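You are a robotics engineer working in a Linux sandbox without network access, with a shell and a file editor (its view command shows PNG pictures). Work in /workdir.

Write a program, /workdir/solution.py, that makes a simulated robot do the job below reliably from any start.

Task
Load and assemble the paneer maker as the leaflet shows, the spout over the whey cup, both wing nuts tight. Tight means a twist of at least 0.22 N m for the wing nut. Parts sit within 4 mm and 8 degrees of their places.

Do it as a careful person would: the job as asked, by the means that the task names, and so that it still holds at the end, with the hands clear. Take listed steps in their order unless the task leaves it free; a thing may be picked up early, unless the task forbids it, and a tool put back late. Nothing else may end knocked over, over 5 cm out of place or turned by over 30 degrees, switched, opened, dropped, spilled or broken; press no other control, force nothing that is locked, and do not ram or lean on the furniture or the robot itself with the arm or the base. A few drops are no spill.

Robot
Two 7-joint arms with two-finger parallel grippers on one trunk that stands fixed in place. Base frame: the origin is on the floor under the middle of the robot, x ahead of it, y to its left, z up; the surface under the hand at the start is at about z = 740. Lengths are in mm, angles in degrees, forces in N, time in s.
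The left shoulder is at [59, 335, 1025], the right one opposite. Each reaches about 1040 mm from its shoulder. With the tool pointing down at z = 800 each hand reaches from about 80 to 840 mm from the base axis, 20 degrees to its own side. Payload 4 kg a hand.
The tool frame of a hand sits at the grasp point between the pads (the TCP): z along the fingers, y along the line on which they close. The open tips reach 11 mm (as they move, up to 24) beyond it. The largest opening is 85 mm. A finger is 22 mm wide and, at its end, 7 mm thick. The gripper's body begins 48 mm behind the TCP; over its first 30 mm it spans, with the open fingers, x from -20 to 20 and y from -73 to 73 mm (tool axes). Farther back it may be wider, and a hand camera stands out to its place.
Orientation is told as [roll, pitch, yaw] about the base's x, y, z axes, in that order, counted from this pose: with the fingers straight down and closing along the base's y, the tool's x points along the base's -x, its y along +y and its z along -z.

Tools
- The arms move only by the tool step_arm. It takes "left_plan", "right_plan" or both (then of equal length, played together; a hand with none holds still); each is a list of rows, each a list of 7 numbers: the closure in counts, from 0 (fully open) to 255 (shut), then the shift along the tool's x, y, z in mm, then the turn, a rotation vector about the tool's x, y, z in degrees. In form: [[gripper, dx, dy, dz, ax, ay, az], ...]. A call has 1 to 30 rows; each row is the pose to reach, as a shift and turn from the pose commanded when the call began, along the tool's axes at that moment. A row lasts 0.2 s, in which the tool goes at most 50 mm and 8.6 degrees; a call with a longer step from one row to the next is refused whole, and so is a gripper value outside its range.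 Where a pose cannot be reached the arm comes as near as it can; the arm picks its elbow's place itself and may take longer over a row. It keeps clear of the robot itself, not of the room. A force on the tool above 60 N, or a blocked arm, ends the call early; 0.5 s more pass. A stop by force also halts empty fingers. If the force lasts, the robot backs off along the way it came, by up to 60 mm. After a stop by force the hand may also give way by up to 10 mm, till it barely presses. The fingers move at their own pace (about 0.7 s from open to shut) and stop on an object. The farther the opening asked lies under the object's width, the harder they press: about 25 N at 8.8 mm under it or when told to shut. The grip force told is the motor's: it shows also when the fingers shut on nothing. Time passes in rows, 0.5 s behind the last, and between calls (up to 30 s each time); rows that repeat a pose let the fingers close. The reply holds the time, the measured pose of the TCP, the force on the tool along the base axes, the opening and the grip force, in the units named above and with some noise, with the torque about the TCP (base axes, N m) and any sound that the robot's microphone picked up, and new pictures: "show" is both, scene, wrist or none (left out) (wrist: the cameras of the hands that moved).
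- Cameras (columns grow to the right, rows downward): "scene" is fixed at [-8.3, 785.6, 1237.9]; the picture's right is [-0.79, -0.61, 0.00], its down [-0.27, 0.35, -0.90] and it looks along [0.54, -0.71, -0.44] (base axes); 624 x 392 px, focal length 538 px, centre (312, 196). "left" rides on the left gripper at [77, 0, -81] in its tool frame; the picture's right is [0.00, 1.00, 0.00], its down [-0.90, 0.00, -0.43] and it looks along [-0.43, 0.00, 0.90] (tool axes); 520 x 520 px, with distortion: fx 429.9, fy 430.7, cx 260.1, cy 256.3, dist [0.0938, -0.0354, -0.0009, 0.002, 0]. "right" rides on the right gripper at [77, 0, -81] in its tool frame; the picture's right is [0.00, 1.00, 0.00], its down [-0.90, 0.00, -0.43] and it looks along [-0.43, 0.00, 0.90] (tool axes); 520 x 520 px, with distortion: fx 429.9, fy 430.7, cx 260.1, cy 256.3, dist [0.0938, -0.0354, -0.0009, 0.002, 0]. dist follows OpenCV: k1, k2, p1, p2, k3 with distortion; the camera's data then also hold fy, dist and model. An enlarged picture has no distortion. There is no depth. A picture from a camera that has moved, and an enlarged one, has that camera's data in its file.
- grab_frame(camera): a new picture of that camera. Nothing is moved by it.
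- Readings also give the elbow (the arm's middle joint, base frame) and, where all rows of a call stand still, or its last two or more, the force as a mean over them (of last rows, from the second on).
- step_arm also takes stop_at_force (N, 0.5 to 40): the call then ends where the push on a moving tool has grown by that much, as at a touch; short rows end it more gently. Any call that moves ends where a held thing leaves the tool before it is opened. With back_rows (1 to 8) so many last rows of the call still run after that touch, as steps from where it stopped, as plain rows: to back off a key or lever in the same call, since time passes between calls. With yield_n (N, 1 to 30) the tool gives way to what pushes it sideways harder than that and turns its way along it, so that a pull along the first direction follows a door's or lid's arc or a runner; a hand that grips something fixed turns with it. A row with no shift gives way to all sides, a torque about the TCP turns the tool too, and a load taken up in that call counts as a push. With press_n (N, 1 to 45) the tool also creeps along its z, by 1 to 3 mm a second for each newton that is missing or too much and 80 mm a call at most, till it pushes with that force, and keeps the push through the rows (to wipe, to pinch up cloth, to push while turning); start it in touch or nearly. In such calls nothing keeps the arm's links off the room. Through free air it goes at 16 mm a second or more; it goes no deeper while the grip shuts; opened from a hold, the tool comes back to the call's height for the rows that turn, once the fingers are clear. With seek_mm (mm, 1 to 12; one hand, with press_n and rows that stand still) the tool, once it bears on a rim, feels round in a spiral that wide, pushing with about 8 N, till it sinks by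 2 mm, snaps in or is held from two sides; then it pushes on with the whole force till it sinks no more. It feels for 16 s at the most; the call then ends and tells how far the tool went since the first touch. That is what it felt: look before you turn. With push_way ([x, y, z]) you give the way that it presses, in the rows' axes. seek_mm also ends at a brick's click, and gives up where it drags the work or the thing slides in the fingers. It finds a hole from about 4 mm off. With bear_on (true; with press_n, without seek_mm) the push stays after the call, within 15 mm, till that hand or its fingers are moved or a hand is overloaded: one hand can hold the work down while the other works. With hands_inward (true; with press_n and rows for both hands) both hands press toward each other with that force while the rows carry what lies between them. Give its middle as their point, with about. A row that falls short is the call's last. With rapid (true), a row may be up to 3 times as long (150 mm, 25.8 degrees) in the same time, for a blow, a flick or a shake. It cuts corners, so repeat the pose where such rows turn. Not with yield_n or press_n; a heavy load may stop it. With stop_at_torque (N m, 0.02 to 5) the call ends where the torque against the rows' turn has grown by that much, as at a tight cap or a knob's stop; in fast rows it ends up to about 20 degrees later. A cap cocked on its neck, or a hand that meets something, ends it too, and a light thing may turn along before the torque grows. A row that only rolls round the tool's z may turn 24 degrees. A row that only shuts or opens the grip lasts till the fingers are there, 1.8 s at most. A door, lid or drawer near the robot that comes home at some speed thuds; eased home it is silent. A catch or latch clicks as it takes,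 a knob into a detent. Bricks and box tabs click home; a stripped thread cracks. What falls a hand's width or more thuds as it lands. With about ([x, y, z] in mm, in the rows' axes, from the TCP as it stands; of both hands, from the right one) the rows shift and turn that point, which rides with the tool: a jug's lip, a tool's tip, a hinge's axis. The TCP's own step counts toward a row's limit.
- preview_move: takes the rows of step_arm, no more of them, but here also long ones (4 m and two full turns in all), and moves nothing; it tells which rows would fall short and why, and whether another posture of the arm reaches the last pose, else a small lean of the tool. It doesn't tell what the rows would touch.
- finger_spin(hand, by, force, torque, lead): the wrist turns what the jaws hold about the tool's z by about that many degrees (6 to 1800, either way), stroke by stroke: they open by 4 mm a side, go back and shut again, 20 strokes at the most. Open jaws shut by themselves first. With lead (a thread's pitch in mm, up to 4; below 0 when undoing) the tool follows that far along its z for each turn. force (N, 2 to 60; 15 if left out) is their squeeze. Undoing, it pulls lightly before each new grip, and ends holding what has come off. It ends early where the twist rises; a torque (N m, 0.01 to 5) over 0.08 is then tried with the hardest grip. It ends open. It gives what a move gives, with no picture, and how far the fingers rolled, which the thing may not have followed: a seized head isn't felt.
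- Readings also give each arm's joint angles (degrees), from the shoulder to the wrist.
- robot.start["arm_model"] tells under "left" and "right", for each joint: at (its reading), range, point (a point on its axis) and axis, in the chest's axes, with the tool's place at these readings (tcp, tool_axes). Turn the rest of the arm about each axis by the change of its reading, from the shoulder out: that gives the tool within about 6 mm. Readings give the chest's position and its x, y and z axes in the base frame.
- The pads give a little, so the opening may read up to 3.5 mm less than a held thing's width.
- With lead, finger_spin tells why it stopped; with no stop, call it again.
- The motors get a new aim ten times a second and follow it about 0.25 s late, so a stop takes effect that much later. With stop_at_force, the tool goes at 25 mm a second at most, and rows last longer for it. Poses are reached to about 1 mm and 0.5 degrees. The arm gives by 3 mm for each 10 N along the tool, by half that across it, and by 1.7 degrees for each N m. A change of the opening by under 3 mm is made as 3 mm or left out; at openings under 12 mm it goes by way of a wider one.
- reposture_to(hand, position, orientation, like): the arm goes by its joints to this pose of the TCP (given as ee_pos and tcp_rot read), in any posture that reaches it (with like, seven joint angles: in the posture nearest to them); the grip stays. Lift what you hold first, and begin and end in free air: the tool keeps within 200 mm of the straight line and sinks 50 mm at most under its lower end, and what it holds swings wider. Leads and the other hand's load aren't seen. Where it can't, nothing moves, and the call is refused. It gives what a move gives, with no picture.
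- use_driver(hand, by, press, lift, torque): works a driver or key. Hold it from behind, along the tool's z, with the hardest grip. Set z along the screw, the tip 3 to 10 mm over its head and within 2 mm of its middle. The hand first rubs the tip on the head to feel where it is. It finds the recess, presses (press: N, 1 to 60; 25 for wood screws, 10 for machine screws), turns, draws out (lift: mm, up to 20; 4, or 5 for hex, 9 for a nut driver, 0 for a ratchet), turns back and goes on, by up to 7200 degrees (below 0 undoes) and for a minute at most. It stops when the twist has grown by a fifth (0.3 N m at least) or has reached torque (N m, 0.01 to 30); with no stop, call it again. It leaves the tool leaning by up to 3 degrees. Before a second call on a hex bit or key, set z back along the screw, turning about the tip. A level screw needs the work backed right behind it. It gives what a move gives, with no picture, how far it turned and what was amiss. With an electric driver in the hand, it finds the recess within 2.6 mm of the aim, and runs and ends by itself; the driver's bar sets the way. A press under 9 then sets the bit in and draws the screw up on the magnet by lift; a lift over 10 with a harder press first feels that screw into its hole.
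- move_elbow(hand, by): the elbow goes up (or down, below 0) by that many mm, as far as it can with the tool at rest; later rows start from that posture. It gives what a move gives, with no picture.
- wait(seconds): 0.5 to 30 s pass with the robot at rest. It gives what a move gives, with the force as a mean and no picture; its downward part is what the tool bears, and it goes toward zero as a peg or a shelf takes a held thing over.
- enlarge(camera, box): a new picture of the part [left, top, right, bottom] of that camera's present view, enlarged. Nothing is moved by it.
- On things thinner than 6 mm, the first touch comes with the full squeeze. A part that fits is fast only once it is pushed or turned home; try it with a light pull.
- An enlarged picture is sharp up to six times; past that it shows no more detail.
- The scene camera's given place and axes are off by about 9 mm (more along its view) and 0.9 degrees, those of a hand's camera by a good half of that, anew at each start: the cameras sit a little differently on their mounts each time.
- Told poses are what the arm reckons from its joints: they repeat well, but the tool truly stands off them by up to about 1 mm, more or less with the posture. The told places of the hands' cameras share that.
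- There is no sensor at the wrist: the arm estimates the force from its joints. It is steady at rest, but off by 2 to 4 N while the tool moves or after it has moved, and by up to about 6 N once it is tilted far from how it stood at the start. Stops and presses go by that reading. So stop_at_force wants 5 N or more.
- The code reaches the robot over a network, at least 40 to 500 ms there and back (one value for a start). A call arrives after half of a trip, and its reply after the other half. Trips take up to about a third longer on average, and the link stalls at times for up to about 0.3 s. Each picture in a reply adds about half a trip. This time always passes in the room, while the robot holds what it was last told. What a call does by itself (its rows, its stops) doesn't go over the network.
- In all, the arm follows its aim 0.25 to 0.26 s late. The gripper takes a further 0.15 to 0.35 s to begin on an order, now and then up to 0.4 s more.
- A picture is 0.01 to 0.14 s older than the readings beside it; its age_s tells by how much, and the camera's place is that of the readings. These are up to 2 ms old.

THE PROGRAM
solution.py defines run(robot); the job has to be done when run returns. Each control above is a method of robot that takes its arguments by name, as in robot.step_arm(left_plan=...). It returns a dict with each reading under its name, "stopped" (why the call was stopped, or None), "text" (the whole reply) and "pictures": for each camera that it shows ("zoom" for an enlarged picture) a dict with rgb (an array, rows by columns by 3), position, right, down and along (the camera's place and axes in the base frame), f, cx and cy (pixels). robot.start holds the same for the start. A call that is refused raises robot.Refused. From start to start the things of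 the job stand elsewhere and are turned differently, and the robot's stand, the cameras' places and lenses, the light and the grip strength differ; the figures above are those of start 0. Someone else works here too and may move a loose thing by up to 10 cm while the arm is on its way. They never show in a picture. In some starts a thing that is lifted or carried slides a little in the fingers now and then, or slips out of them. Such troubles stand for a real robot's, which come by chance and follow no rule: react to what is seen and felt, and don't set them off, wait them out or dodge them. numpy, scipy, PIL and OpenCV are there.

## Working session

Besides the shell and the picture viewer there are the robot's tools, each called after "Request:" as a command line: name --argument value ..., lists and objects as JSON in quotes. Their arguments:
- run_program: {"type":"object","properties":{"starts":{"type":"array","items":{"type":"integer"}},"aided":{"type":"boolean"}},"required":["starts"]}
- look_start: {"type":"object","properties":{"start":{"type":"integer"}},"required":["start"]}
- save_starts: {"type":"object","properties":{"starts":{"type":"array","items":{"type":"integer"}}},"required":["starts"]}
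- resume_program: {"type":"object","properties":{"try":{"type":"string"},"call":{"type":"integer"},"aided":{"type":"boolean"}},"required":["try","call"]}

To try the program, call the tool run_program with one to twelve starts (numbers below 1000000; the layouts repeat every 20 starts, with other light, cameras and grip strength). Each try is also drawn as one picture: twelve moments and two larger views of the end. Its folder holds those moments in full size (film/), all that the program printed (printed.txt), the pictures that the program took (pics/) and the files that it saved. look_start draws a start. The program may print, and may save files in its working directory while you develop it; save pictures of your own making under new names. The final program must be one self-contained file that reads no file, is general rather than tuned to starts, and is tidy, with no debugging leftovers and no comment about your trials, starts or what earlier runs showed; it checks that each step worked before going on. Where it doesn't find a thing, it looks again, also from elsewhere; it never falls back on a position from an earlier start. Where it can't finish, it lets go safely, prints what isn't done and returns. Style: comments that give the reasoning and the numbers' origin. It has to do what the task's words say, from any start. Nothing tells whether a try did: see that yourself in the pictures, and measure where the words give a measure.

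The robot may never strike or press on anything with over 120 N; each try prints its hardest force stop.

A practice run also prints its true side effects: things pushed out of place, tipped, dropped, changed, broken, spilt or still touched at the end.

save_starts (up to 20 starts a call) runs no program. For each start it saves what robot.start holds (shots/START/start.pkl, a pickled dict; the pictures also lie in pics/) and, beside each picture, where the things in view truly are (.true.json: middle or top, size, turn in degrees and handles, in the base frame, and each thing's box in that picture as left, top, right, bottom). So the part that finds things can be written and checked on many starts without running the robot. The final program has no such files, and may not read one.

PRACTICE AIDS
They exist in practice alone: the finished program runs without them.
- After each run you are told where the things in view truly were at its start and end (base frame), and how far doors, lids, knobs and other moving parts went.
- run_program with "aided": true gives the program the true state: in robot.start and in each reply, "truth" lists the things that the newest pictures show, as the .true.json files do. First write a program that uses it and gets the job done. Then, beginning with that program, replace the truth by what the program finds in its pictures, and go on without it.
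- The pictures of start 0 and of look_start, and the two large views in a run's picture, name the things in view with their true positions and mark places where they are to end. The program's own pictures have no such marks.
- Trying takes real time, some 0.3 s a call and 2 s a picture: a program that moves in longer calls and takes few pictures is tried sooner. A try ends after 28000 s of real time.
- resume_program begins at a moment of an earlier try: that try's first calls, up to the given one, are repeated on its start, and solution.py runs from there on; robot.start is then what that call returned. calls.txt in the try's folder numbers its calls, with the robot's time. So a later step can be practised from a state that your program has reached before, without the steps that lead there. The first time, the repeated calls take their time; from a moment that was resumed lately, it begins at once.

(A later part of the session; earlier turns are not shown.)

View /workdir/tmp/scenes0.png

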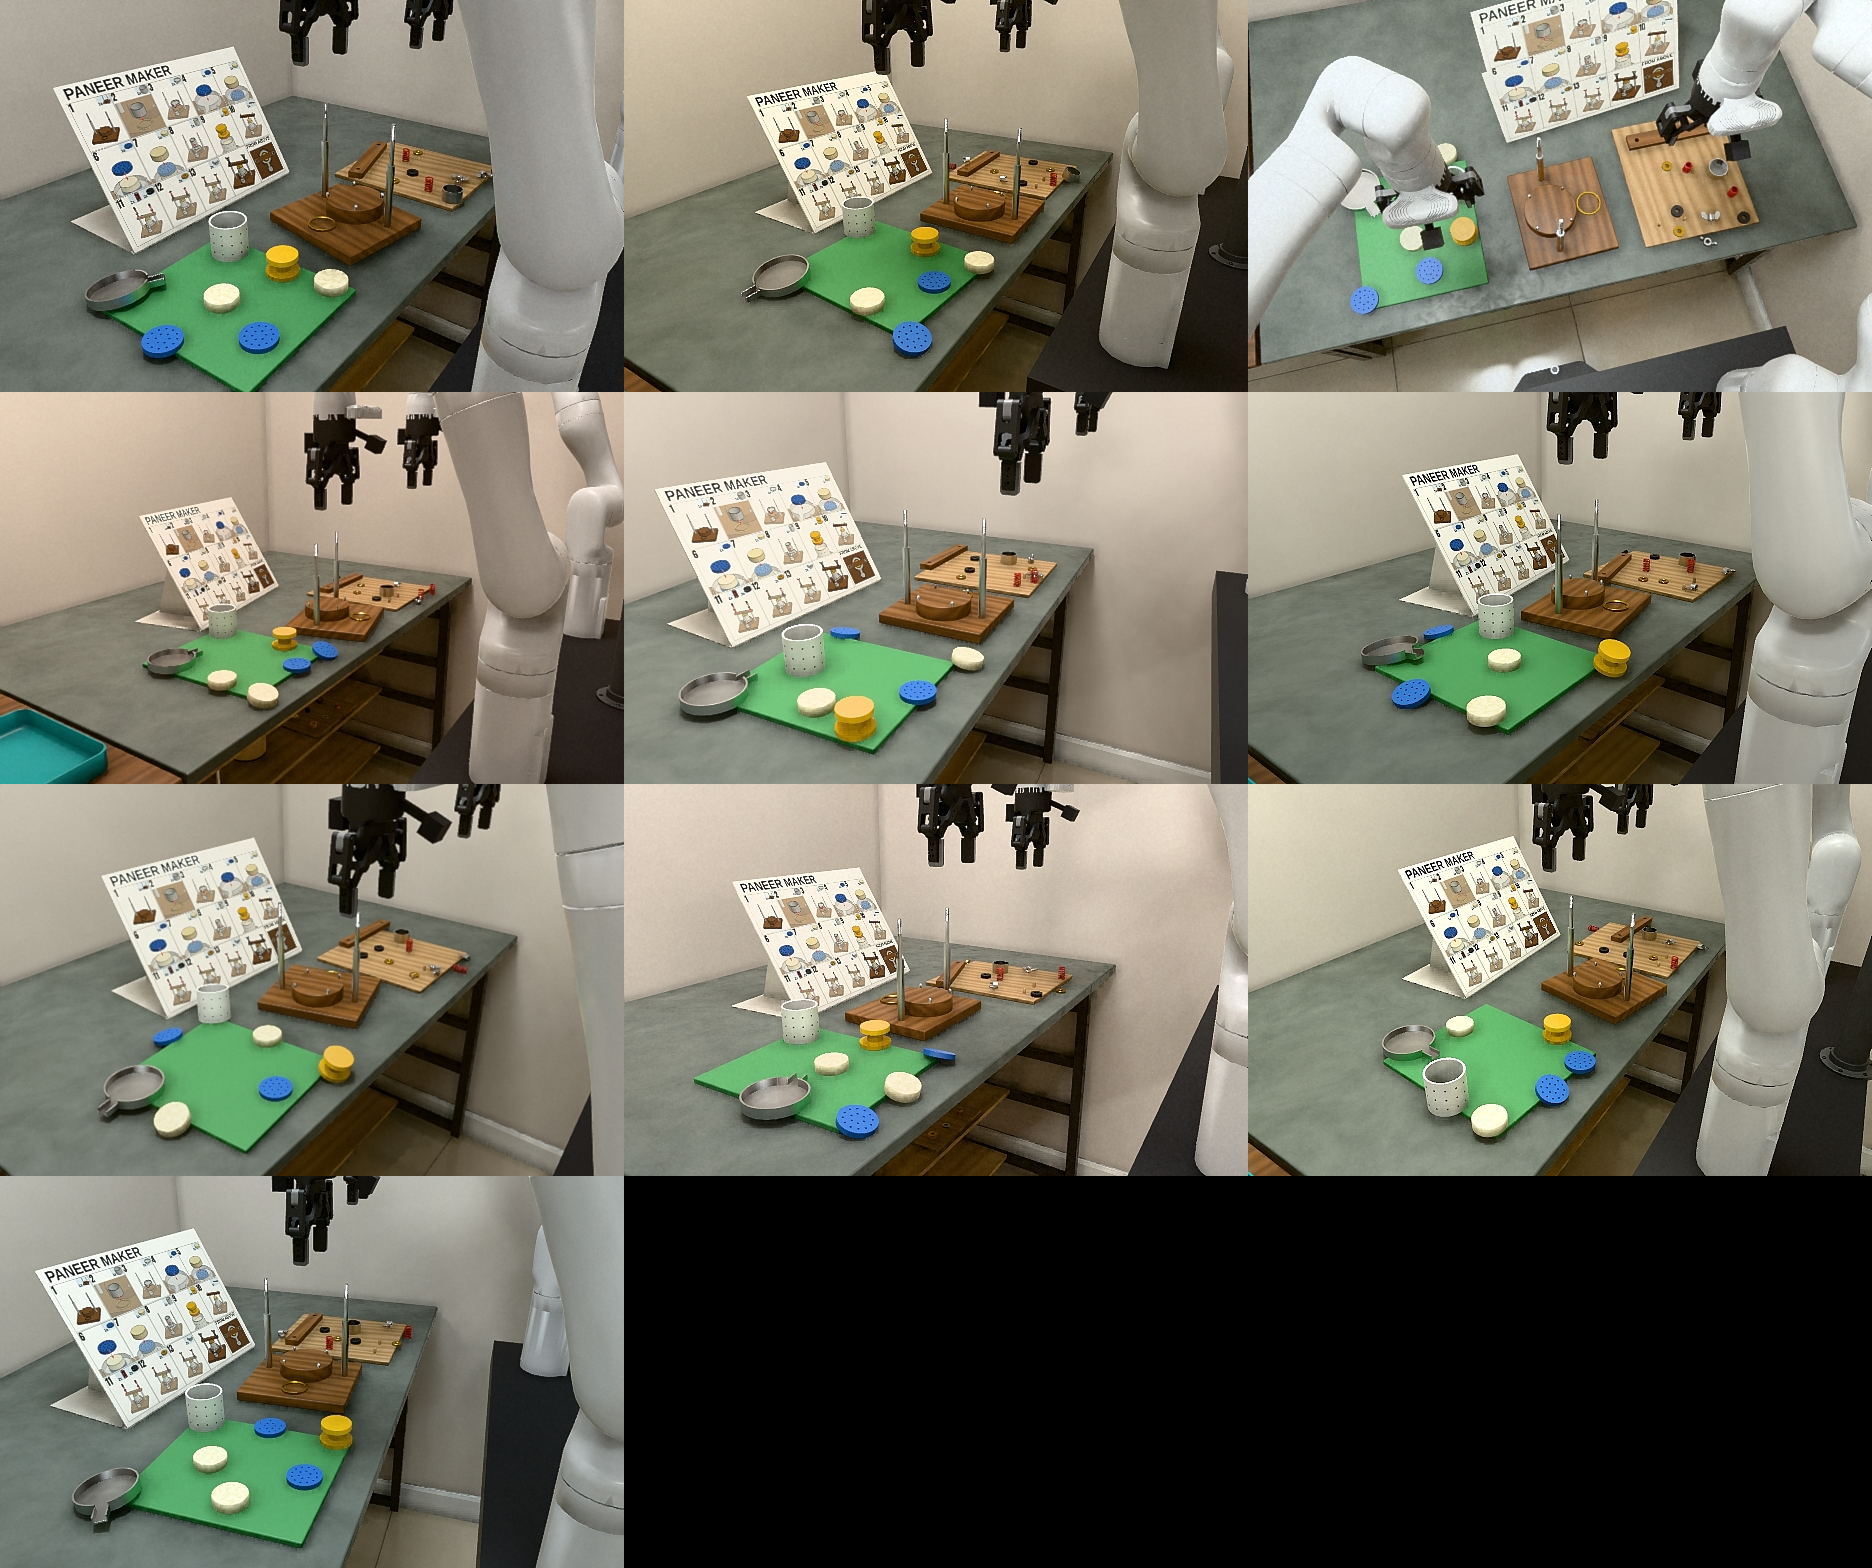

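View /workdir/tmp/scenes1.png

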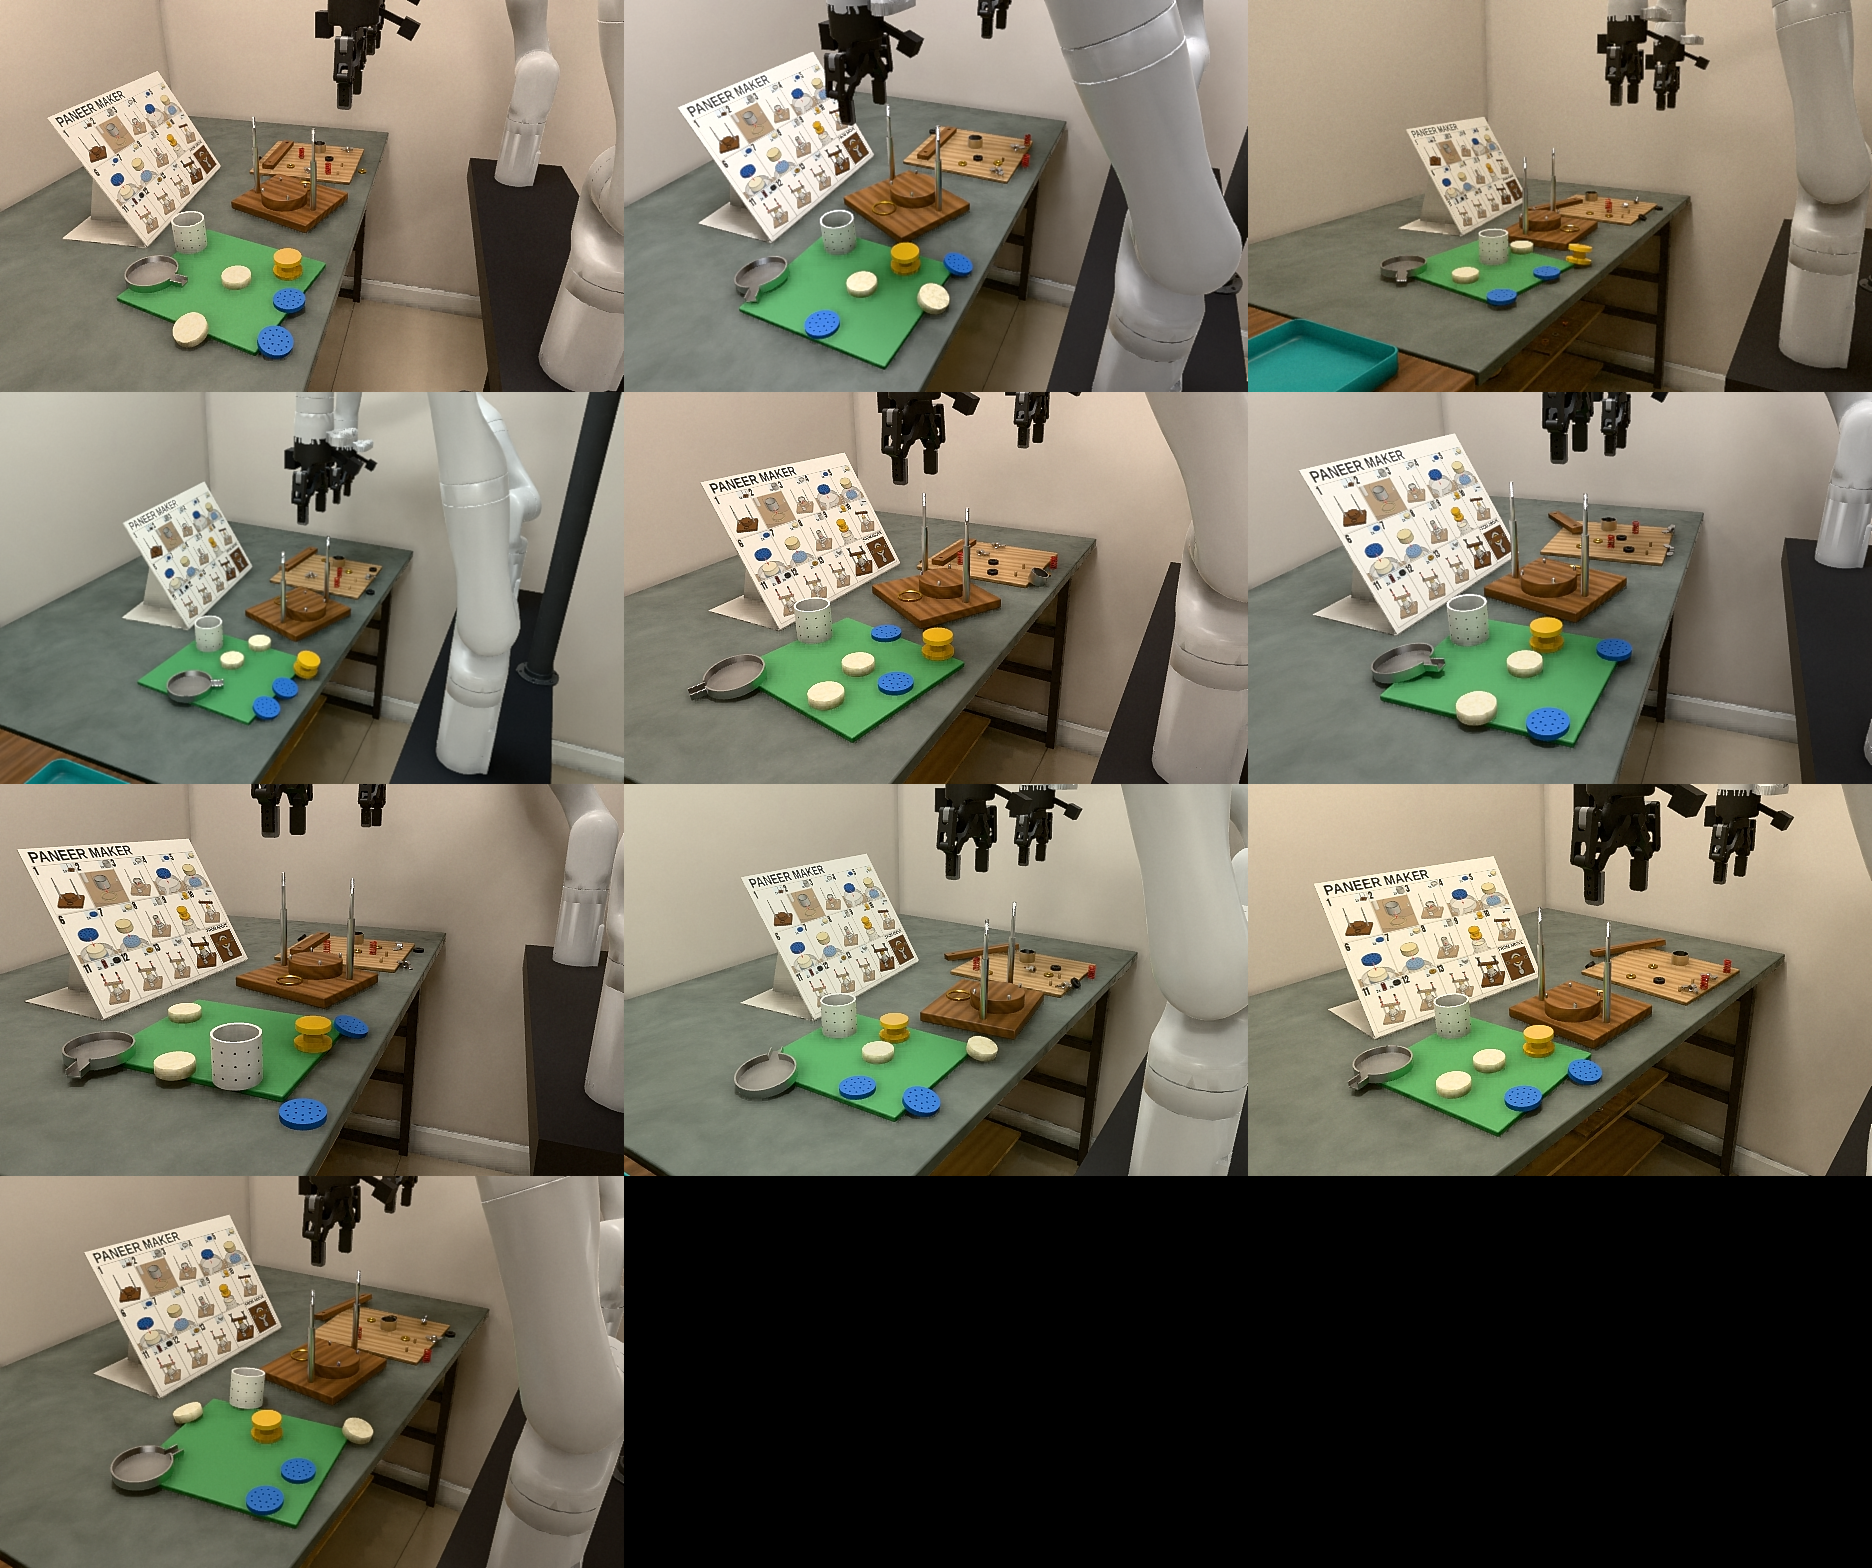

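```bash
cd /workdir; cat > tmp/tab.py <<'E'
import json,collections
T=collections.defaultdict(list)
for i in range(20):
    d=json.load(open(f'shots/{i}/pics/000_scene.true.json'))
    for t in d['things']: T[t['name']].append((i,t))
for n,l in T.items():
    print(n,len(l),set(tuple(t['size']) for i,t in l), set(k for i,t in l for k in t))
    print('  ',' | '.join(f"{i}:{t['centre'][0]:.0f},{t['centre'][1]:.0f},{t['centre'][2]:.0f}"+(f" y{t['yaw']:.0f}" if n in('paneer maker base','drip dish','press bar') else '')+(f" T{t['tilt']}" if t['tilt'] else '') for i,t in l))
E
python3 tmp/tab.py
cat > solution.py <<'E'
import numpy as np
def run(robot):
    for box in ([50,40,280,260],[60,80,130,150],[110,75,180,145],[150,60,220,130],[190,55,260,125],[85,140,155,210],[135,125,205,195],[180,100,270,170],[105,185,175,255],[155,165,225,235],[215,135,285,205]):
        robot.enlarge(camera='scene',box=box)
E
```

```text
paneer maker base 20 {(210.0, 190.0, 212.0)} {'tilt', 'size', 'centre', 'foot_top_z', 'name', 'yaw', 'box'}
   0:468,32,846 y169 | 1:418,60,846 y1 | 2:491,-82,846 y2 | 3:562,-78,846 y-75 | 4:645,73,846 y-1 | 5:525,-13,846 y-82 | 6:693,-137,846 y16 | 7:654,107,846 y89 | 8:427,-3,846 y-11 | 9:526,-88,846 y-177 | 10:595,-44,846 y-18 | 11:552,2,846 y156 | 12:687,-13,846 y-87 | 13:541,-29,846 y69 | 14:577,16,846 y149 | 15:597,6,846 y-15 | 16:571,59,846 y164 | 17:481,-33,846 y98 | 18:661,-63,846 y-1 | 19:538,-50,846 y83
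drip dish 20 {(92.0, 114.0, 16.0)} {'tilt', 'size', 'centre', 'foot_top_z', 'name', 'yaw', 'box'}
   0:606,411,759 y-40 T12 | 1:595,480,756 y167 T9 | 2:622,322,758 y-65 | 3:698,312,758 y-9 | 4:815,496,758 y-8 | 5:663,349,757 y-84 T9 | 6:740,309,758 y-171 | 7:604,503,758 y16 | 8:609,386,758 y-92 | 9:666,347,757 y-150 T10 | 10:737,305,758 y-96 | 11:671,330,756 y-153 T9 | 12:815,376,758 y-142 | 13:597,368,758 y-59 | 14:703,452,755 y149 T8 | 15:707,342,758 y-94 T10 | 16:712,487,758 y-166 | 17:632,392,757 y33 T10 | 18:776,313,758 y-164 | 19:608,388,758 y-14
whey cup 20 {(41.0, 41.0, 25.0)} {'tilt', 'size', 'centre', 'foot_top_z', 'name', 'yaw', 'box'}
   0:344,-166,762 | 1:314,-235,759 T20 | 2:507,-430,762 | 3:553,-334,762 | 4:638,-278,762 | 5:489,-401,762 | 6:697,-496,762 | 7:642,-259,762 | 8:457,-330,762 | 9:499,-389,762 | 10:607,-380,762 | 11:515,-341,762 | 12:729,-380,762 | 13:557,-380,762 | 14:413,-170,758 T19 | 15:589,-381,762 | 16:569,-280,762 | 17:534,-361,762 | 18:641,-433,762 | 19:505,-329,762
drain disc 40 {(54.0, 54.0, 8.0)} {'tilt', 'size', 'centre', 'foot_top_z', 'name', 'yaw', 'box'}
   0:378,370,754 | 0:474,450,754 | 1:322,485,751 T15 | 1:365,356,754 | 2:397,340,754 | 2:427,207,754 | 3:479,109,753 T21 | 3:486,202,754 | 4:773,246,751 T15 | 4:557,375,754 | 5:674,247,750 T13 | 5:545,413,750 T13 | 6:824,165,750 T13 | 6:563,165,754 | 7:476,493,751 T16 | 7:497,265,754 T22 | 8:334,264,754 | 8:336,350,753 T21 | 9:518,105,754 | 9:417,218,754 | 10:484,398,750 T14 | 10:491,307,754 | 11:508,376,754 | 11:369,154,753 T19 | 12:567,397,754 | 12:550,256,754 | 13:435,366,752 T17 | 13:430,292,752 T18 | 14:571,212,754 | 14:469,346,754 | 15:469,406,754 | 15:433,209,754 | 16:426,260,752 T17 | 16:410,508,744 | 17:394,325,751 T16 | 17:489,350,754 | 18:542,229,754 | 18:520,111,750 T12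 | 19:411,361,754 | 19:404,280,754
cake of curd 40 {(52.0, 52.0, 16.0)} {'tilt', 'size', 'centre', 'foot_top_z', 'name', 'yaw', 'box'}
   0:474,343,758 | 0:369,218,758 | 1:422,456,758 | 1:326,270,758 | 2:500,229,758 | 2:675,137,754 T14 | 3:556,335,758 | 3:462,337,754 T15 | 4:669,465,758 | 4:533,247,754 T13 | 5:420,389,758 | 5:497,268,758 | 6:637,311,755 T16 | 6:669,63,758 | 7:478,393,755 T16 | 7:611,395,758 | 8:373,458,758 | 8:580,297,758 | 9:497,300,758 | 9:567,226,758 | 10:615,412,755 T18 | 10:598,277,758 | 11:372,258,757 T21 | 11:497,275,758 | 12:679,352,758 | 12:670,153,758 | 13:577,255,758 | 13:556,164,758 | 14:537,424,758 | 14:547,331,758 | 15:564,410,758 | 15:545,294,758 | 16:594,480,758 | 16:684,316,758 | 17:396,140,754 T14 | 17:528,254,758 | 18:643,272,758 | 18:652,191,758 | 19:372,134,755 T17 | 19:659,240,756 T18
cheese hoop 20 {(62.0, 62.0, 62.0)} {'tilt', 'size', 'centre', 'foot_top_z', 'name', 'yaw', 'box'}
   0:561,238,781 | 1:593,268,781 | 2:587,125,781 | 3:731,141,781 | 4:756,379,781 | 5:592,184,781 | 6:812,58,777 T12 | 7:744,329,781 | 8:456,457,781 | 9:632,118,781 | 10:731,192,781 | 11:601,187,781 | 12:691,234,781 | 13:664,209,781 | 14:684,272,781 | 15:666,234,781 | 16:511,469,781 | 17:647,215,781 | 18:792,147,781 | 19:599,141,778 T14
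follower 20 {(54.0, 54.0, 36.0)} {'tilt', 'size', 'centre', 'foot_top_z', 'name', 'yaw', 'box'}
   0:451,232,768 | 1:437,268,768 | 2:489,124,768 | 3:567,129,768 | 4:591,486,768 | 5:360,169,764 T15 | 6:516,64,764 T16 | 7:613,285,768 | 8:411,217,768 | 9:401,105,768 | 10:517,228,768 | 11:455,195,768 | 12:528,147,763 T14 | 13:415,209,764 T16 | 14:458,229,768 | 15:538,221,768 | 16:457,344,768 | 17:550,180,768 | 18:622,105,768 | 19:502,220,768
press bar 20 {(200.0, 32.0, 14.0)} {'tilt', 'size', 'centre', 'foot_top_z', 'name', 'yaw', 'box'}
   0:580,-236,757 y-76 | 1:562,-210,757 y-90 | 2:612,-360,757 y-90 | 3:712,-360,757 y-90 | 4:798,-241,757 y86 | 5:612,-254,757 y-76 | 6:790,-470,757 y89 | 7:730,-163,757 y-71 | 8:519,-355,757 y-92 | 9:614,-360,757 y-90 | 10:712,-310,757 y-90 | 11:612,-310,757 y-90 | 12:784,-240,757 y69 | 13:686,-360,757 y85 | 14:662,-260,757 y-90 | 15:709,-389,757 y127 T8 | 16:662,-210,757 y-90 | 17:658,-350,757 y-131 T7 | 18:799,-447,756 y54 T8 | 19:663,-397,756 y-106 T12
spring seat 39 {(26.0, 26.0, 8.0)} {'tilt', 'size', 'centre', 'foot_top_z', 'name', 'yaw', 'box'}
   0:319,-354,750 T31 | 0:464,-231,754 | 1:405,-129,754 | 1:437,-292,754 | 2:392,-453,754 | 2:437,-320,754 | 3:555,-276,754 | 4:724,-266,754 | 4:701,-173,754 | 5:662,-384,751 T41 | 5:577,-399,754 | 6:724,-351,754 | 6:714,-411,754 | 7:487,-121,754 | 7:650,-195,754 | 8:454,-187,754 | 8:520,-180,754 | 9:475,-323,754 | 9:566,-372,754 | 10:761,-262,752 T45 | 10:562,-318,754 | 11:480,-266,754 | 11:656,-380,754 | 12:514,-401,744 | 12:518,-256,750 T31 | 13:409,-243,744 | 13:444,-384,754 | 14:520,-166,754 | 14:545,-232,754 | 15:505,-233,754 | 15:540,-310,754 | 16:411,-290,744 | 16:712,-278,751 T41 | 17:447,-336,754 | 17:373,-267,752 T45 | 18:801,-283,752 T45 | 18:618,-293,754 | 19:518,-388,754 | 19:363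,-390,744
press spring 40 {(18.0, 18.0, 30.0)} {'tilt', 'size', 'centre', 'foot_top_z', 'name', 'yaw', 'box'}
   0:399,-175,765 | 0:512,-289,765 | 1:630,-167,748 T90 | 1:338,-163,765 | 2:449,-445,765 | 2:524,-368,765 | 3:468,-374,755 | 3:460,-440,755 | 4:567,-125,765 | 4:539,-162,765 | 5:457,-350,765 | 5:544,-290,765 | 6:651,-449,765 | 6:508,-434,748 T90 | 7:488,-282,765 | 7:609,-190,765 | 8:331,-183,765 | 8:623,-312,748 T90 | 9:523,-267,765 | 9:366,-419,755 | 10:544,-223,765 | 10:644,-314,765 | 11:386,-400,765 | 11:362,-296,755 | 12:642,-303,765 | 12:622,-266,765 | 13:505,-222,765 | 13:523,-293,765 | 14:412,-291,755 | 14:615,-194,765 | 15:549,-244,765 | 15:516,-364,765 | 16:603,-155,765 | 16:501,-188,765 | 17:364,-352,755 | 17:608,-227,765 | 18:526,-442,765 | 18:525,-321,765 | 19:542,-230,765 | 19:366,-218,755
thick washer 39 {(23.0, 23.0, 5.0)} {'tilt', 'size', 'centre', 'foot_top_z', 'name', 'yaw', 'box'}
   0:477,-172,752 | 0:510,-348,752 | 1:502,-177,752 | 1:377,-261,752 | 2:394,-311,752 | 2:542,-330,752 | 3:631,-305,752 | 4:567,-248,752 | 4:701,-120,752 | 5:474,-242,752 | 5:517,-226,752 | 6:657,-362,752 | 6:576,-334,752 | 7:760,-296,751 T62 | 7:462,-208,742 | 8:598,-186,752 | 8:394,-208,752 | 9:380,-341,752 | 9:520,-328,752 | 10:458,-279,742 | 10:655,-241,752 | 11:425,-262,752 | 11:506,-225,752 | 12:664,-221,752 | 12:604,-219,752 | 13:508,-339,752 | 13:611,-395,752 | 14:413,-235,742 | 14:713,-180,749 T36 | 15:617,-227,752 | 15:589,-274,752 | 16:539,-191,752 | 16:504,-248,752 | 17:570,-217,752 | 17:444,-282,752 | 18:683,-279,752 | 18:677,-367,752 | 19:561,-352,752 | 19:443,-287,752
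wing nut 2 {(40.0, 16.0, 20.0)} {'tilt', 'size', 'centre', 'foot_top_z', 'name', 'yaw', 'box'}
   3:457,-331,750 | 3:563,-429,758 T90
```

Request:
run_program --starts '[0]' --aided true

```text
start 0: the program ran to its end; ended at 9 s after 11 calls; force stops 0; side effects: none; picture: runs/002_start0/film.png
truly, at the start (base frame, mm): paneer maker base middle [468.0, 32.0, 846.0], turned 169.0 degrees; drip dish middle [606.0, 411.0, 759.0], turned -40.0 degrees; whey cup middle [344.0, -166.0, 762.0], turned 71.0 degrees; drain disc middle [378.0, 370.0, 754.0], turned 103.0 degrees; cake of curd middle [474.0, 343.0, 758.0], turned -72.0 degrees; drain disc middle [474.0, 450.0, 754.0], turned -84.0 degrees; cake of curd middle [369.0, 218.0, 758.0], turned 9.0 degrees; cheese hoop middle [561.0, 238.0, 781.0], turned 23.0 degrees; follower middle [451.0, 232.0, 768.0], turned 13.0 degrees; press bar middle [580.0, -236.0, 757.0], turned -76.0 degrees; spring seat middle [319.0, -354.0, 750.0], turned 89.0 degrees; press spring middle [399.0, -175.0, 765.0], turned 130.0 degrees; thick washer middle [477.0, -172.0, 752.0], turned 149.0 degrees; spring seat middle [464.0, -231.0, 754.0], turned -19.0 degrees; press spring middle [512.0, -289.0, 765.0], turned 164.0 degrees; thick washer middle [510.0, -348.0, 752.0], turned -173.0 degrees
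truly, at the end (base frame, mm): paneer maker base middle [468.0, 32.0, 846.0], turned 169.0 degrees; drip dish middle [606.0, 411.0, 759.0], turned -40.0 degrees; whey cup middle [344.0, -166.0, 762.0], turned 71.0 degrees; drain disc middle [378.0, 370.0, 754.0], turned 103.0 degrees; cake of curd middle [474.0, 343.0, 758.0], turned -72.0 degrees; drain disc middle [474.0, 450.0, 754.0], turned -84.0 degrees; cake of curd middle [369.0, 218.0, 758.0], turned 9.0 degrees; cheese hoop middle [561.0, 238.0, 781.0], turned 23.0 degrees; follower middle [451.0, 232.0, 768.0], turned 13.0 degrees; press bar middle [580.0, -236.0, 757.0], turned -76.0 degrees; spring seat middle [319.0, -354.0, 750.0], turned 89.0 degrees; press spring middle [399.0, -175.0, 765.0], turned 130.0 degrees; thick washer middle [477.0, -172.0, 752.0], turned 149.0 degrees; spring seat middle [464.0, -231.0, 754.0], turned -19.0 degrees; press spring middle [512.0, -289.0, 765.0], turned 164.0 degrees; thick washer middle [510.0, -348.0, 752.0], turned -173.0 degrees
```

```bash
cd /workdir; ls -R runs/002_start0 | head -60; cat runs/002_start0/calls.txt; cat runs/002_start0/pics/001*.json | head -c 1500
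```

```text
runs/002_start0:
calls.txt
film
film.png
pics
printed.txt
solution.py

runs/002_start0/film:
00_0s.png
01_0s.png
02_0s.png
03_6s.png
04_6s.png
05_6s.png
06_6s.png
07_6s.png
08_6s.png
09_9s.png
10_9s.png
11_9s.png

runs/002_start0/pics:
000_left.json
000_left.png
000_right.json
000_right.png
000_scene.json
000_scene.png
001_zoom.json
001_zoom.png
002_zoom.json
002_zoom.png
003_zoom.json
003_zoom.png
004_zoom.json
004_zoom.png
005_zoom.json
005_zoom.png
006_zoom.json
006_zoom.png
007_zoom.json
007_zoom.png
008_zoom.json
008_zoom.png
010_zoom.json
010_zoom.png
011_zoom.json
011_zoom.png
012_zoom.json
012_zoom.png
1 0.3 s enlarge
2 1.2 s enlarge
3 2.0 s enlarge
4 2.7 s enlarge
5 3.5 s enlarge
6 4.3 s enlarge
7 5.0 s enlarge
8 5.7 s enlarge
9 6.5 s enlarge
10 7.3 s enlarge
11 8.1 s enlarge
{"position": [-8.3, 785.6, 1237.9], "right": [-0.7946, -0.6071, 0.0], "down": [-0.27, 0.3535, -0.8956], "along": [0.5437, -0.7117, -0.4448], "f": 959.5, "cx": 555.9, "cy": 278.0, "age_s": 0.067}
```

```bash
cd /workdir; cat > tmp/mont.py <<'E'
import sys,cv2,numpy as np
out,cols,size=sys.argv[1],int(sys.argv[2]),int(sys.argv[3])
ims=[]
for f in sys.argv[4:]:
    im=cv2.imread(f); s=size/max(im.shape[:2]); im=cv2.resize(im,None,fx=s,fy=s,interpolation=cv2.INTER_AREA if s<1 else cv2.INTER_CUBIC)
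    cv2.putText(im,'/'.join(f.split('/')[-3::2])[:40],(3,14),0,0.45,(255,0,255),1); ims.append(im)
H=max(i.shape[0] for i in ims);W=max(i.shape[1] for i in ims)
ims=[cv2.copyMakeBorder(i,0,H-i.shape[0],0,W-i.shape[1],0) for i in ims]
while len(ims)%cols: ims.append(np.zeros_like(ims[0]))
cv2.imwrite(out,np.vstack([np.hstack(ims[i:i+cols]) for i in range(0,len(ims),cols)]))
E
python3 -c "
import cv2;print(cv2.imread('runs/002_start0/pics/002_zoom.png').shape)"; python3 tmp/mont.py tmp/m.png 4 400 runs/002_start0/pics/*zoom.png
```

```text
(392, 624, 3)
```

View /workdir/tmp/m.png

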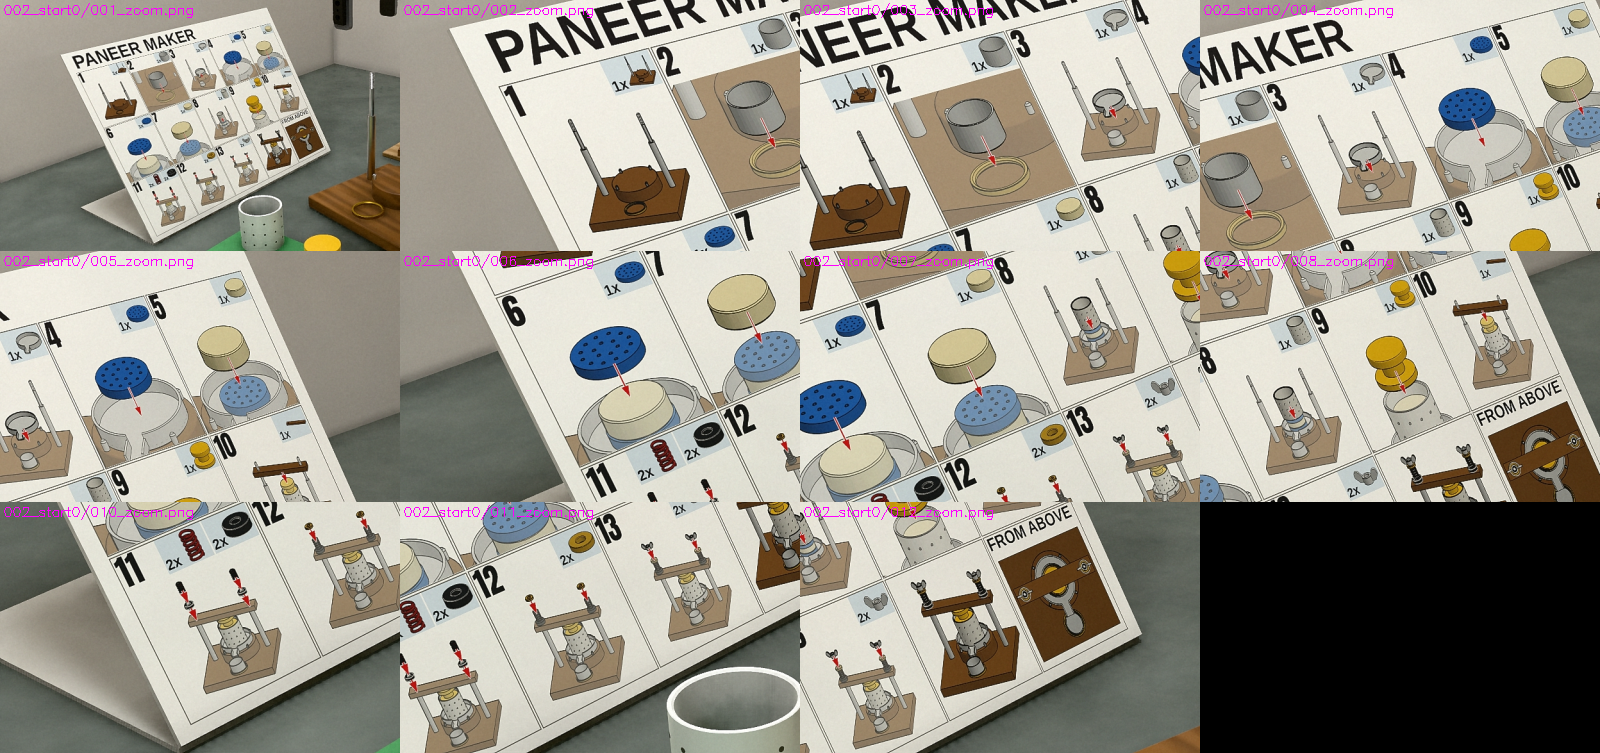

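```bash
cd /workdir; mkdir -p dev; cat > dev/mini.py <<'E'
import numpy as np, json, time, os
from scipy.spatial.transform import Rotation as Rot
DOWN=np.diag([-1.,1,-1])
def rotz(a): return Rot.from_euler('z',a,degrees=True).as_matrix()
def ori(yaw,pitch=0,roll=0): return Rot.from_euler('xyz',[roll,pitch,yaw],degrees=True).as_matrix()@DOWN
LOG=[]
class Arm:
    def __init__(s,robot,side):
        s.robot=robot;s.side=side;s.g=0;s.take(robot.start)
    def take(s,r):
        s.r=r
        if s.side+'_ee_pos' in r:
            s.p=np.array(r[s.side+'_ee_pos'],float); e=r[s.side+'_tcp_rot']; s.R=ori(e[2],e[1],e[0])
            s.w=r[s.side+'_gripper_width']; s.F=np.array(r[s.side+'_wrist_force'])
        return r
    def say(s,tag=''):
        r=s.r;k=s.side+'_'
        print(tag,r['t'],s.side,r[k+'ee_pos'],r[k+'tcp_rot'],'F',r[k+'wrist_force'],'w',r[k+'gripper_width'],r[k+'gripper_force'],'J',r[k+'joint angles'],r['stopped'])
    def step(s,rows,**kw):
        return s.take(s.robot.step_arm(**{s.side+'_plan':[[float(v) for v in r] for r in rows]},**kw))
    def go(s,p,R=None,v=45,**kw):
        R=s.R if R is None else R
        d=s.R.T@(np.array(p,float)-s.p); a=Rot.from_matrix(s.R.T@R).as_rotvec(degrees=True)
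        n=int(max(1,np.ceil(np.linalg.norm(d)/v),np.ceil(np.linalg.norm(a)/8)))
        n=min(n,30)
        return s.step([[s.g,*(d*k/n),*(a*k/n)] for k in range(1,n+1)],**kw)
    def grip(s,g):
        s.g=g; return s.step([[g,0,0,0,0,0,0]]*2)
    def pic(s,tag,box=None):
        import cv2
        r=s.robot.grab_frame(camera=s.side) if box is None else s.robot.enlarge(camera=s.side,box=[int(b) for b in box])
        P=r['pictures'][s.side if box is None else 'zoom']
        n=len(LOG); cv2.imwrite(f'p{n:03d}.png',P['rgb'][:,:,::-1])
        LOG.append(dict(n=n,tag=tag,side=s.side,p=s.p.tolist(),R=s.R.tolist(),w=s.w,g=s.g,box=None if box is None else [int(b) for b in box],cam={k:(v.tolist() if hasattr(v,'tolist') else v) for k,v in P.items() if k!='rgb'},truth=r.get('truth')))
        json.dump(LOG,open('log.json','w'))
        return P
    def zoom(s,tag,X,rad):
        C=s.p+s.R@[77,0,-81]; A=s.R@np.array([[0,1,0],[-.903,0,-.43],[-.43,0,.903]]).T
        q=A.T@(np.array(X)-C); u=260+430*q[:2]/q[2]; h=max(44,430*rad/q[2])
        u=np.clip(u,h,520-h)
        return s.pic(tag,[u[0]-h,u[1]-h,u[0]+h,u[1]+h])
    def aim(s,X,dist,R):
        "camera looks at X from dist"
        return s.go(np.array(X)-R@(np.array([77,0,-81])+dist*np.array([-.43,0,.903])),R)
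E
cat dev/mini.py > solution.py; cat >> solution.py <<'E'
def run(robot):
    print(os.getcwd(),os.listdir('.'),os.cpu_count())
    print(robot.start['truth'])
    L=Arm(robot,'left');R=Arm(robot,'right')
    r=robot.grab_frame(camera='left'); print(r.keys(), r['text'])
    r=robot.enlarge(camera='left',box=[100,100,300,200]); print(r.keys(), r['text'], {k:(v if k!='rgb' else v.shape) for k,v in r['pictures']['zoom'].items()})
    L.go([430,330,1086],ori(45));L.say();print(L.r['text'])
    B=np.array([468,32,800.])
    for yaw in (0,-45,-90,-135,-180,-225,-270):
        R.aim(B,360,ori(yaw));R.say();R.pic('base')
    for g in (60,100,140,180,200,230,255,0):
        R.grip(g);R.say(g);R.pic('fingers')
    R.go([430,-280,1050],ori(-180));R.say()
    for yaw in (-180,-90,0):
        R.aim([440,-260,750],420,ori(yaw,20));R.say();R.pic('board')
    for yaw in (0,90,180):
        L.aim([480,330,750],420,ori(yaw,20));L.say();L.pic('mat')
E
```

```text
(no output)
```

Request:
run_program --starts '[0]' --aided true

```text
start 0: the program ran to its end; ended at 72 s after 46 calls; force stops 0; side effects: none; picture: runs/003_start0/film.png
truly, at the start (base frame, mm): paneer maker base middle [468.0, 32.0, 846.0], turned 169.0 degrees; drip dish middle [606.0, 411.0, 759.0], turned -40.0 degrees; whey cup middle [344.0, -166.0, 762.0], turned 71.0 degrees; drain disc middle [378.0, 370.0, 754.0], turned 103.0 degrees; cake of curd middle [474.0, 343.0, 758.0], turned -72.0 degrees; drain disc middle [474.0, 450.0, 754.0], turned -84.0 degrees; cake of curd middle [369.0, 218.0, 758.0], turned 9.0 degrees; cheese hoop middle [561.0, 238.0, 781.0], turned 23.0 degrees; follower middle [451.0, 232.0, 768.0], turned 13.0 degrees; press bar middle [580.0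, -236.0, 757.0], turned -76.0 degrees; spring seat middle [319.0, -354.0, 750.0], turned 89.0 degrees; press spring middle [399.0, -175.0, 765.0], turned 130.0 degrees; thick washer middle [477.0, -172.0, 752.0], turned 149.0 degrees; spring seat middle [464.0, -231.0, 754.0], turned -19.0 degrees; press spring middle [512.0, -289.0, 765.0], turned 164.0 degrees; thick washer middle [510.0, -348.0, 752.0], turned -173.0 degrees
truly, at the end (base frame, mm): paneer maker base middle [468.0, 32.0, 846.0], turned 169.0 degrees; drip dish middle [606.0, 411.0, 759.0], turned -40.0 degrees; whey cup middle [344.0, -166.0, 762.0], turned 71.0 degrees; drain disc middle [378.0, 370.0, 754.0], turned 103.0 degrees; cake of curd middle [474.0, 343.0, 758.0], turned -72.0 degrees; drain disc middle [474.0, 450.0, 754.0], turned -84.0 degrees; cake of curd middle [369.0, 218.0, 758.0], turned 9.0 degrees; cheese hoop middle [561.0, 238.0, 781.0], turned 23.0 degrees; follower middle [451.0, 232.0, 768.0], turned 13.0 degrees; press bar middle [580.0, -236.0, 757.0], turned -76.0 degrees; spring seat middle [319.0, -354.0, 750.0], turned 89.0 degrees; press spring middle [399.0, -175.0, 765.0], turned 130.0 degrees; thick washer middle [477.0, -172.0, 752.0], turned 149.0 degrees; spring seat middle [464.0, -231.0, 754.0], turned -19.0 degrees; press spring middle [512.0, -289.0, 765.0], turned 164.0 degrees; thick washer middle [510.0, -348.0, 752.0], turned -173.0 degrees
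 [39.0, 48.6, -10.8, 33.1, 8.4, 98.8, -0.2] None
 17.8 right [546.1, 31.5, 1045.0] [-0.4, 0.0, -179.7] F [-0.6, 1.3, 1.5] w 85.2 0.1 J [35.2, 43.9, -3.5, 41.5, 2.1, 94.4, -37.2] None
 20.8 right [522.3, -22.2, 1043.7] [0.1, 0.1, 134.9] F [0.0, 0.7, -0.4] w 85.2 0.0 J [36.4, 35.0, 5.8, 58.0, -3.2, 87.2, -76.5] None
 23.9 right [468.2, -46.5, 1044.1] [-0.1, -0.1, 89.9] F [-0.7, 1.9, 3.1] w 85.2 0.1 J [44.1, 26.3, 15.6, 73.2, -6.9, 81.3, -119.1] None
60 26.6 right [468.5, -46.2, 1043.8] [-0.1, 0.0, 90.2] F [-1.2, 1.0, 3.5] w 65.3 0.0 J [44.0, 26.4, 15.5, 73.1, -6.9, 81.3, -118.9] None
100 29.2 right [468.5, -46.1, 1043.8] [-0.1, 0.0, 90.2] F [-1.2, 1.0, 3.6] w 52.0 0.0 J [44.0, 26.4, 15.5, 73.1, -6.9, 81.3, -118.9] None
140 31.7 right [468.5, -46.1, 1043.8] [-0.1, 0.0, 90.2] F [-1.2, 1.0, 3.6] w 38.1 0.0 J [44.0, 26.4, 15.5, 73.1, -6.9, 81.3, -118.9] None
180 34.3 right [468.5, -46.2, 1043.8] [-0.1, 0.0, 90.2] F [-1.3, 1.0, 3.6] w 25.2 0.1 J [44.0, 26.4, 15.5, 73.1, -6.9, 81.3, -118.9] None
200 36.9 right [468.5, -46.1, 1043.8] [-0.1, 0.0, 90.2] F [-1.2, 1.1, 3.6] w 18.0 0.0 J [44.0, 26.4, 15.5, 73.1, -6.9, 81.3, -118.9] None
230 39.5 right [468.5, -46.2, 1043.8] [-0.1, 0.0, 90.2] F [-1.2, 1.0, 3.7] w 8.3 0.0 J [44.0, 26.4, 15.5, 73.1, -6.9, 81.3, -118.9] None
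255 42.1 right [468.5, -46.2, 1043.8] [-0.1, 0.0, 90.2] F [-1.2, 1.1, 3.7] w 0.0 17.6 J [44.0, 26.4, 15.5, 73.1, -6.9, 81.3, -118.9] None
0 45.3 right [468.5, -46.2, 1043.8] [-0.1, 0.0, 90.2] F [-1.3, 1.1, 3.6] w 85.2 0.0 J [44.0, 26.4, 15.5, 73.1, -6.9, 81.3, -118.9] None
 49.5 right [429.0, -280.2, 1050.9] [0.1, -0.1, 179.9] F [-1.4, 0.4, 1.9] w 85.2 0.0 J [13.5, 9.3, 7.0, 95.4, -1.1, 75.5, -6.4] None
 51.2 right [436.1, -259.1, 1065.4] [-0.2, 20.1, -179.9] F [-0.8, -1.4, 0.9] w 85.2 0.1 J [17.7, -3.2, 3.3, 109.6, 5.9, 54.2, -16.8] None
 55.5 right [439.6, -265.7, 1065.8] [0.1, 19.9, -90.0] F [-0.8, 2.1, 0.9] w 85.2 0.0 J [6.3, 10.5, 15.5, 94.9, -22.9, 79.1, 104.2] None
 59.7 right [445.9, -259.2, 1065.1] [0.0, 20.5, 0.0] F [-0.1, -0.4, 0.2] w 85.2 0.1 J [9.4, 26.5, 2.3, 71.9, -3.6, 101.9, 172.7] None
 62.9 left [484.8, 329.7, 1065.7] [0.2, 20.1, 0.0] F [0.4, 0.8, -1.3] w 85.2 0.1 J [-19.1, 36.2, -39.0, 63.0, 16.7, 107.1, 164.3] None
 67.1 left [480.2, 334.6, 1065.7] [0.0, 19.9, 90.0] F [-0.5, 2.6, -0.9] w 85.2 0.0 J [-31.3, 19.4, -23.4, 84.4, -12.2, 81.0, 101.2] None
 71.2 left [475.1, 330.1, 1065.8] [-0.1, 20.0, 180.0] F [0.8, 0.1, -0.7] w 85.2 0.1 J [-17.9, 1.7, -18.2, 104.8, 0.9, 53.6, -0.7] None
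```

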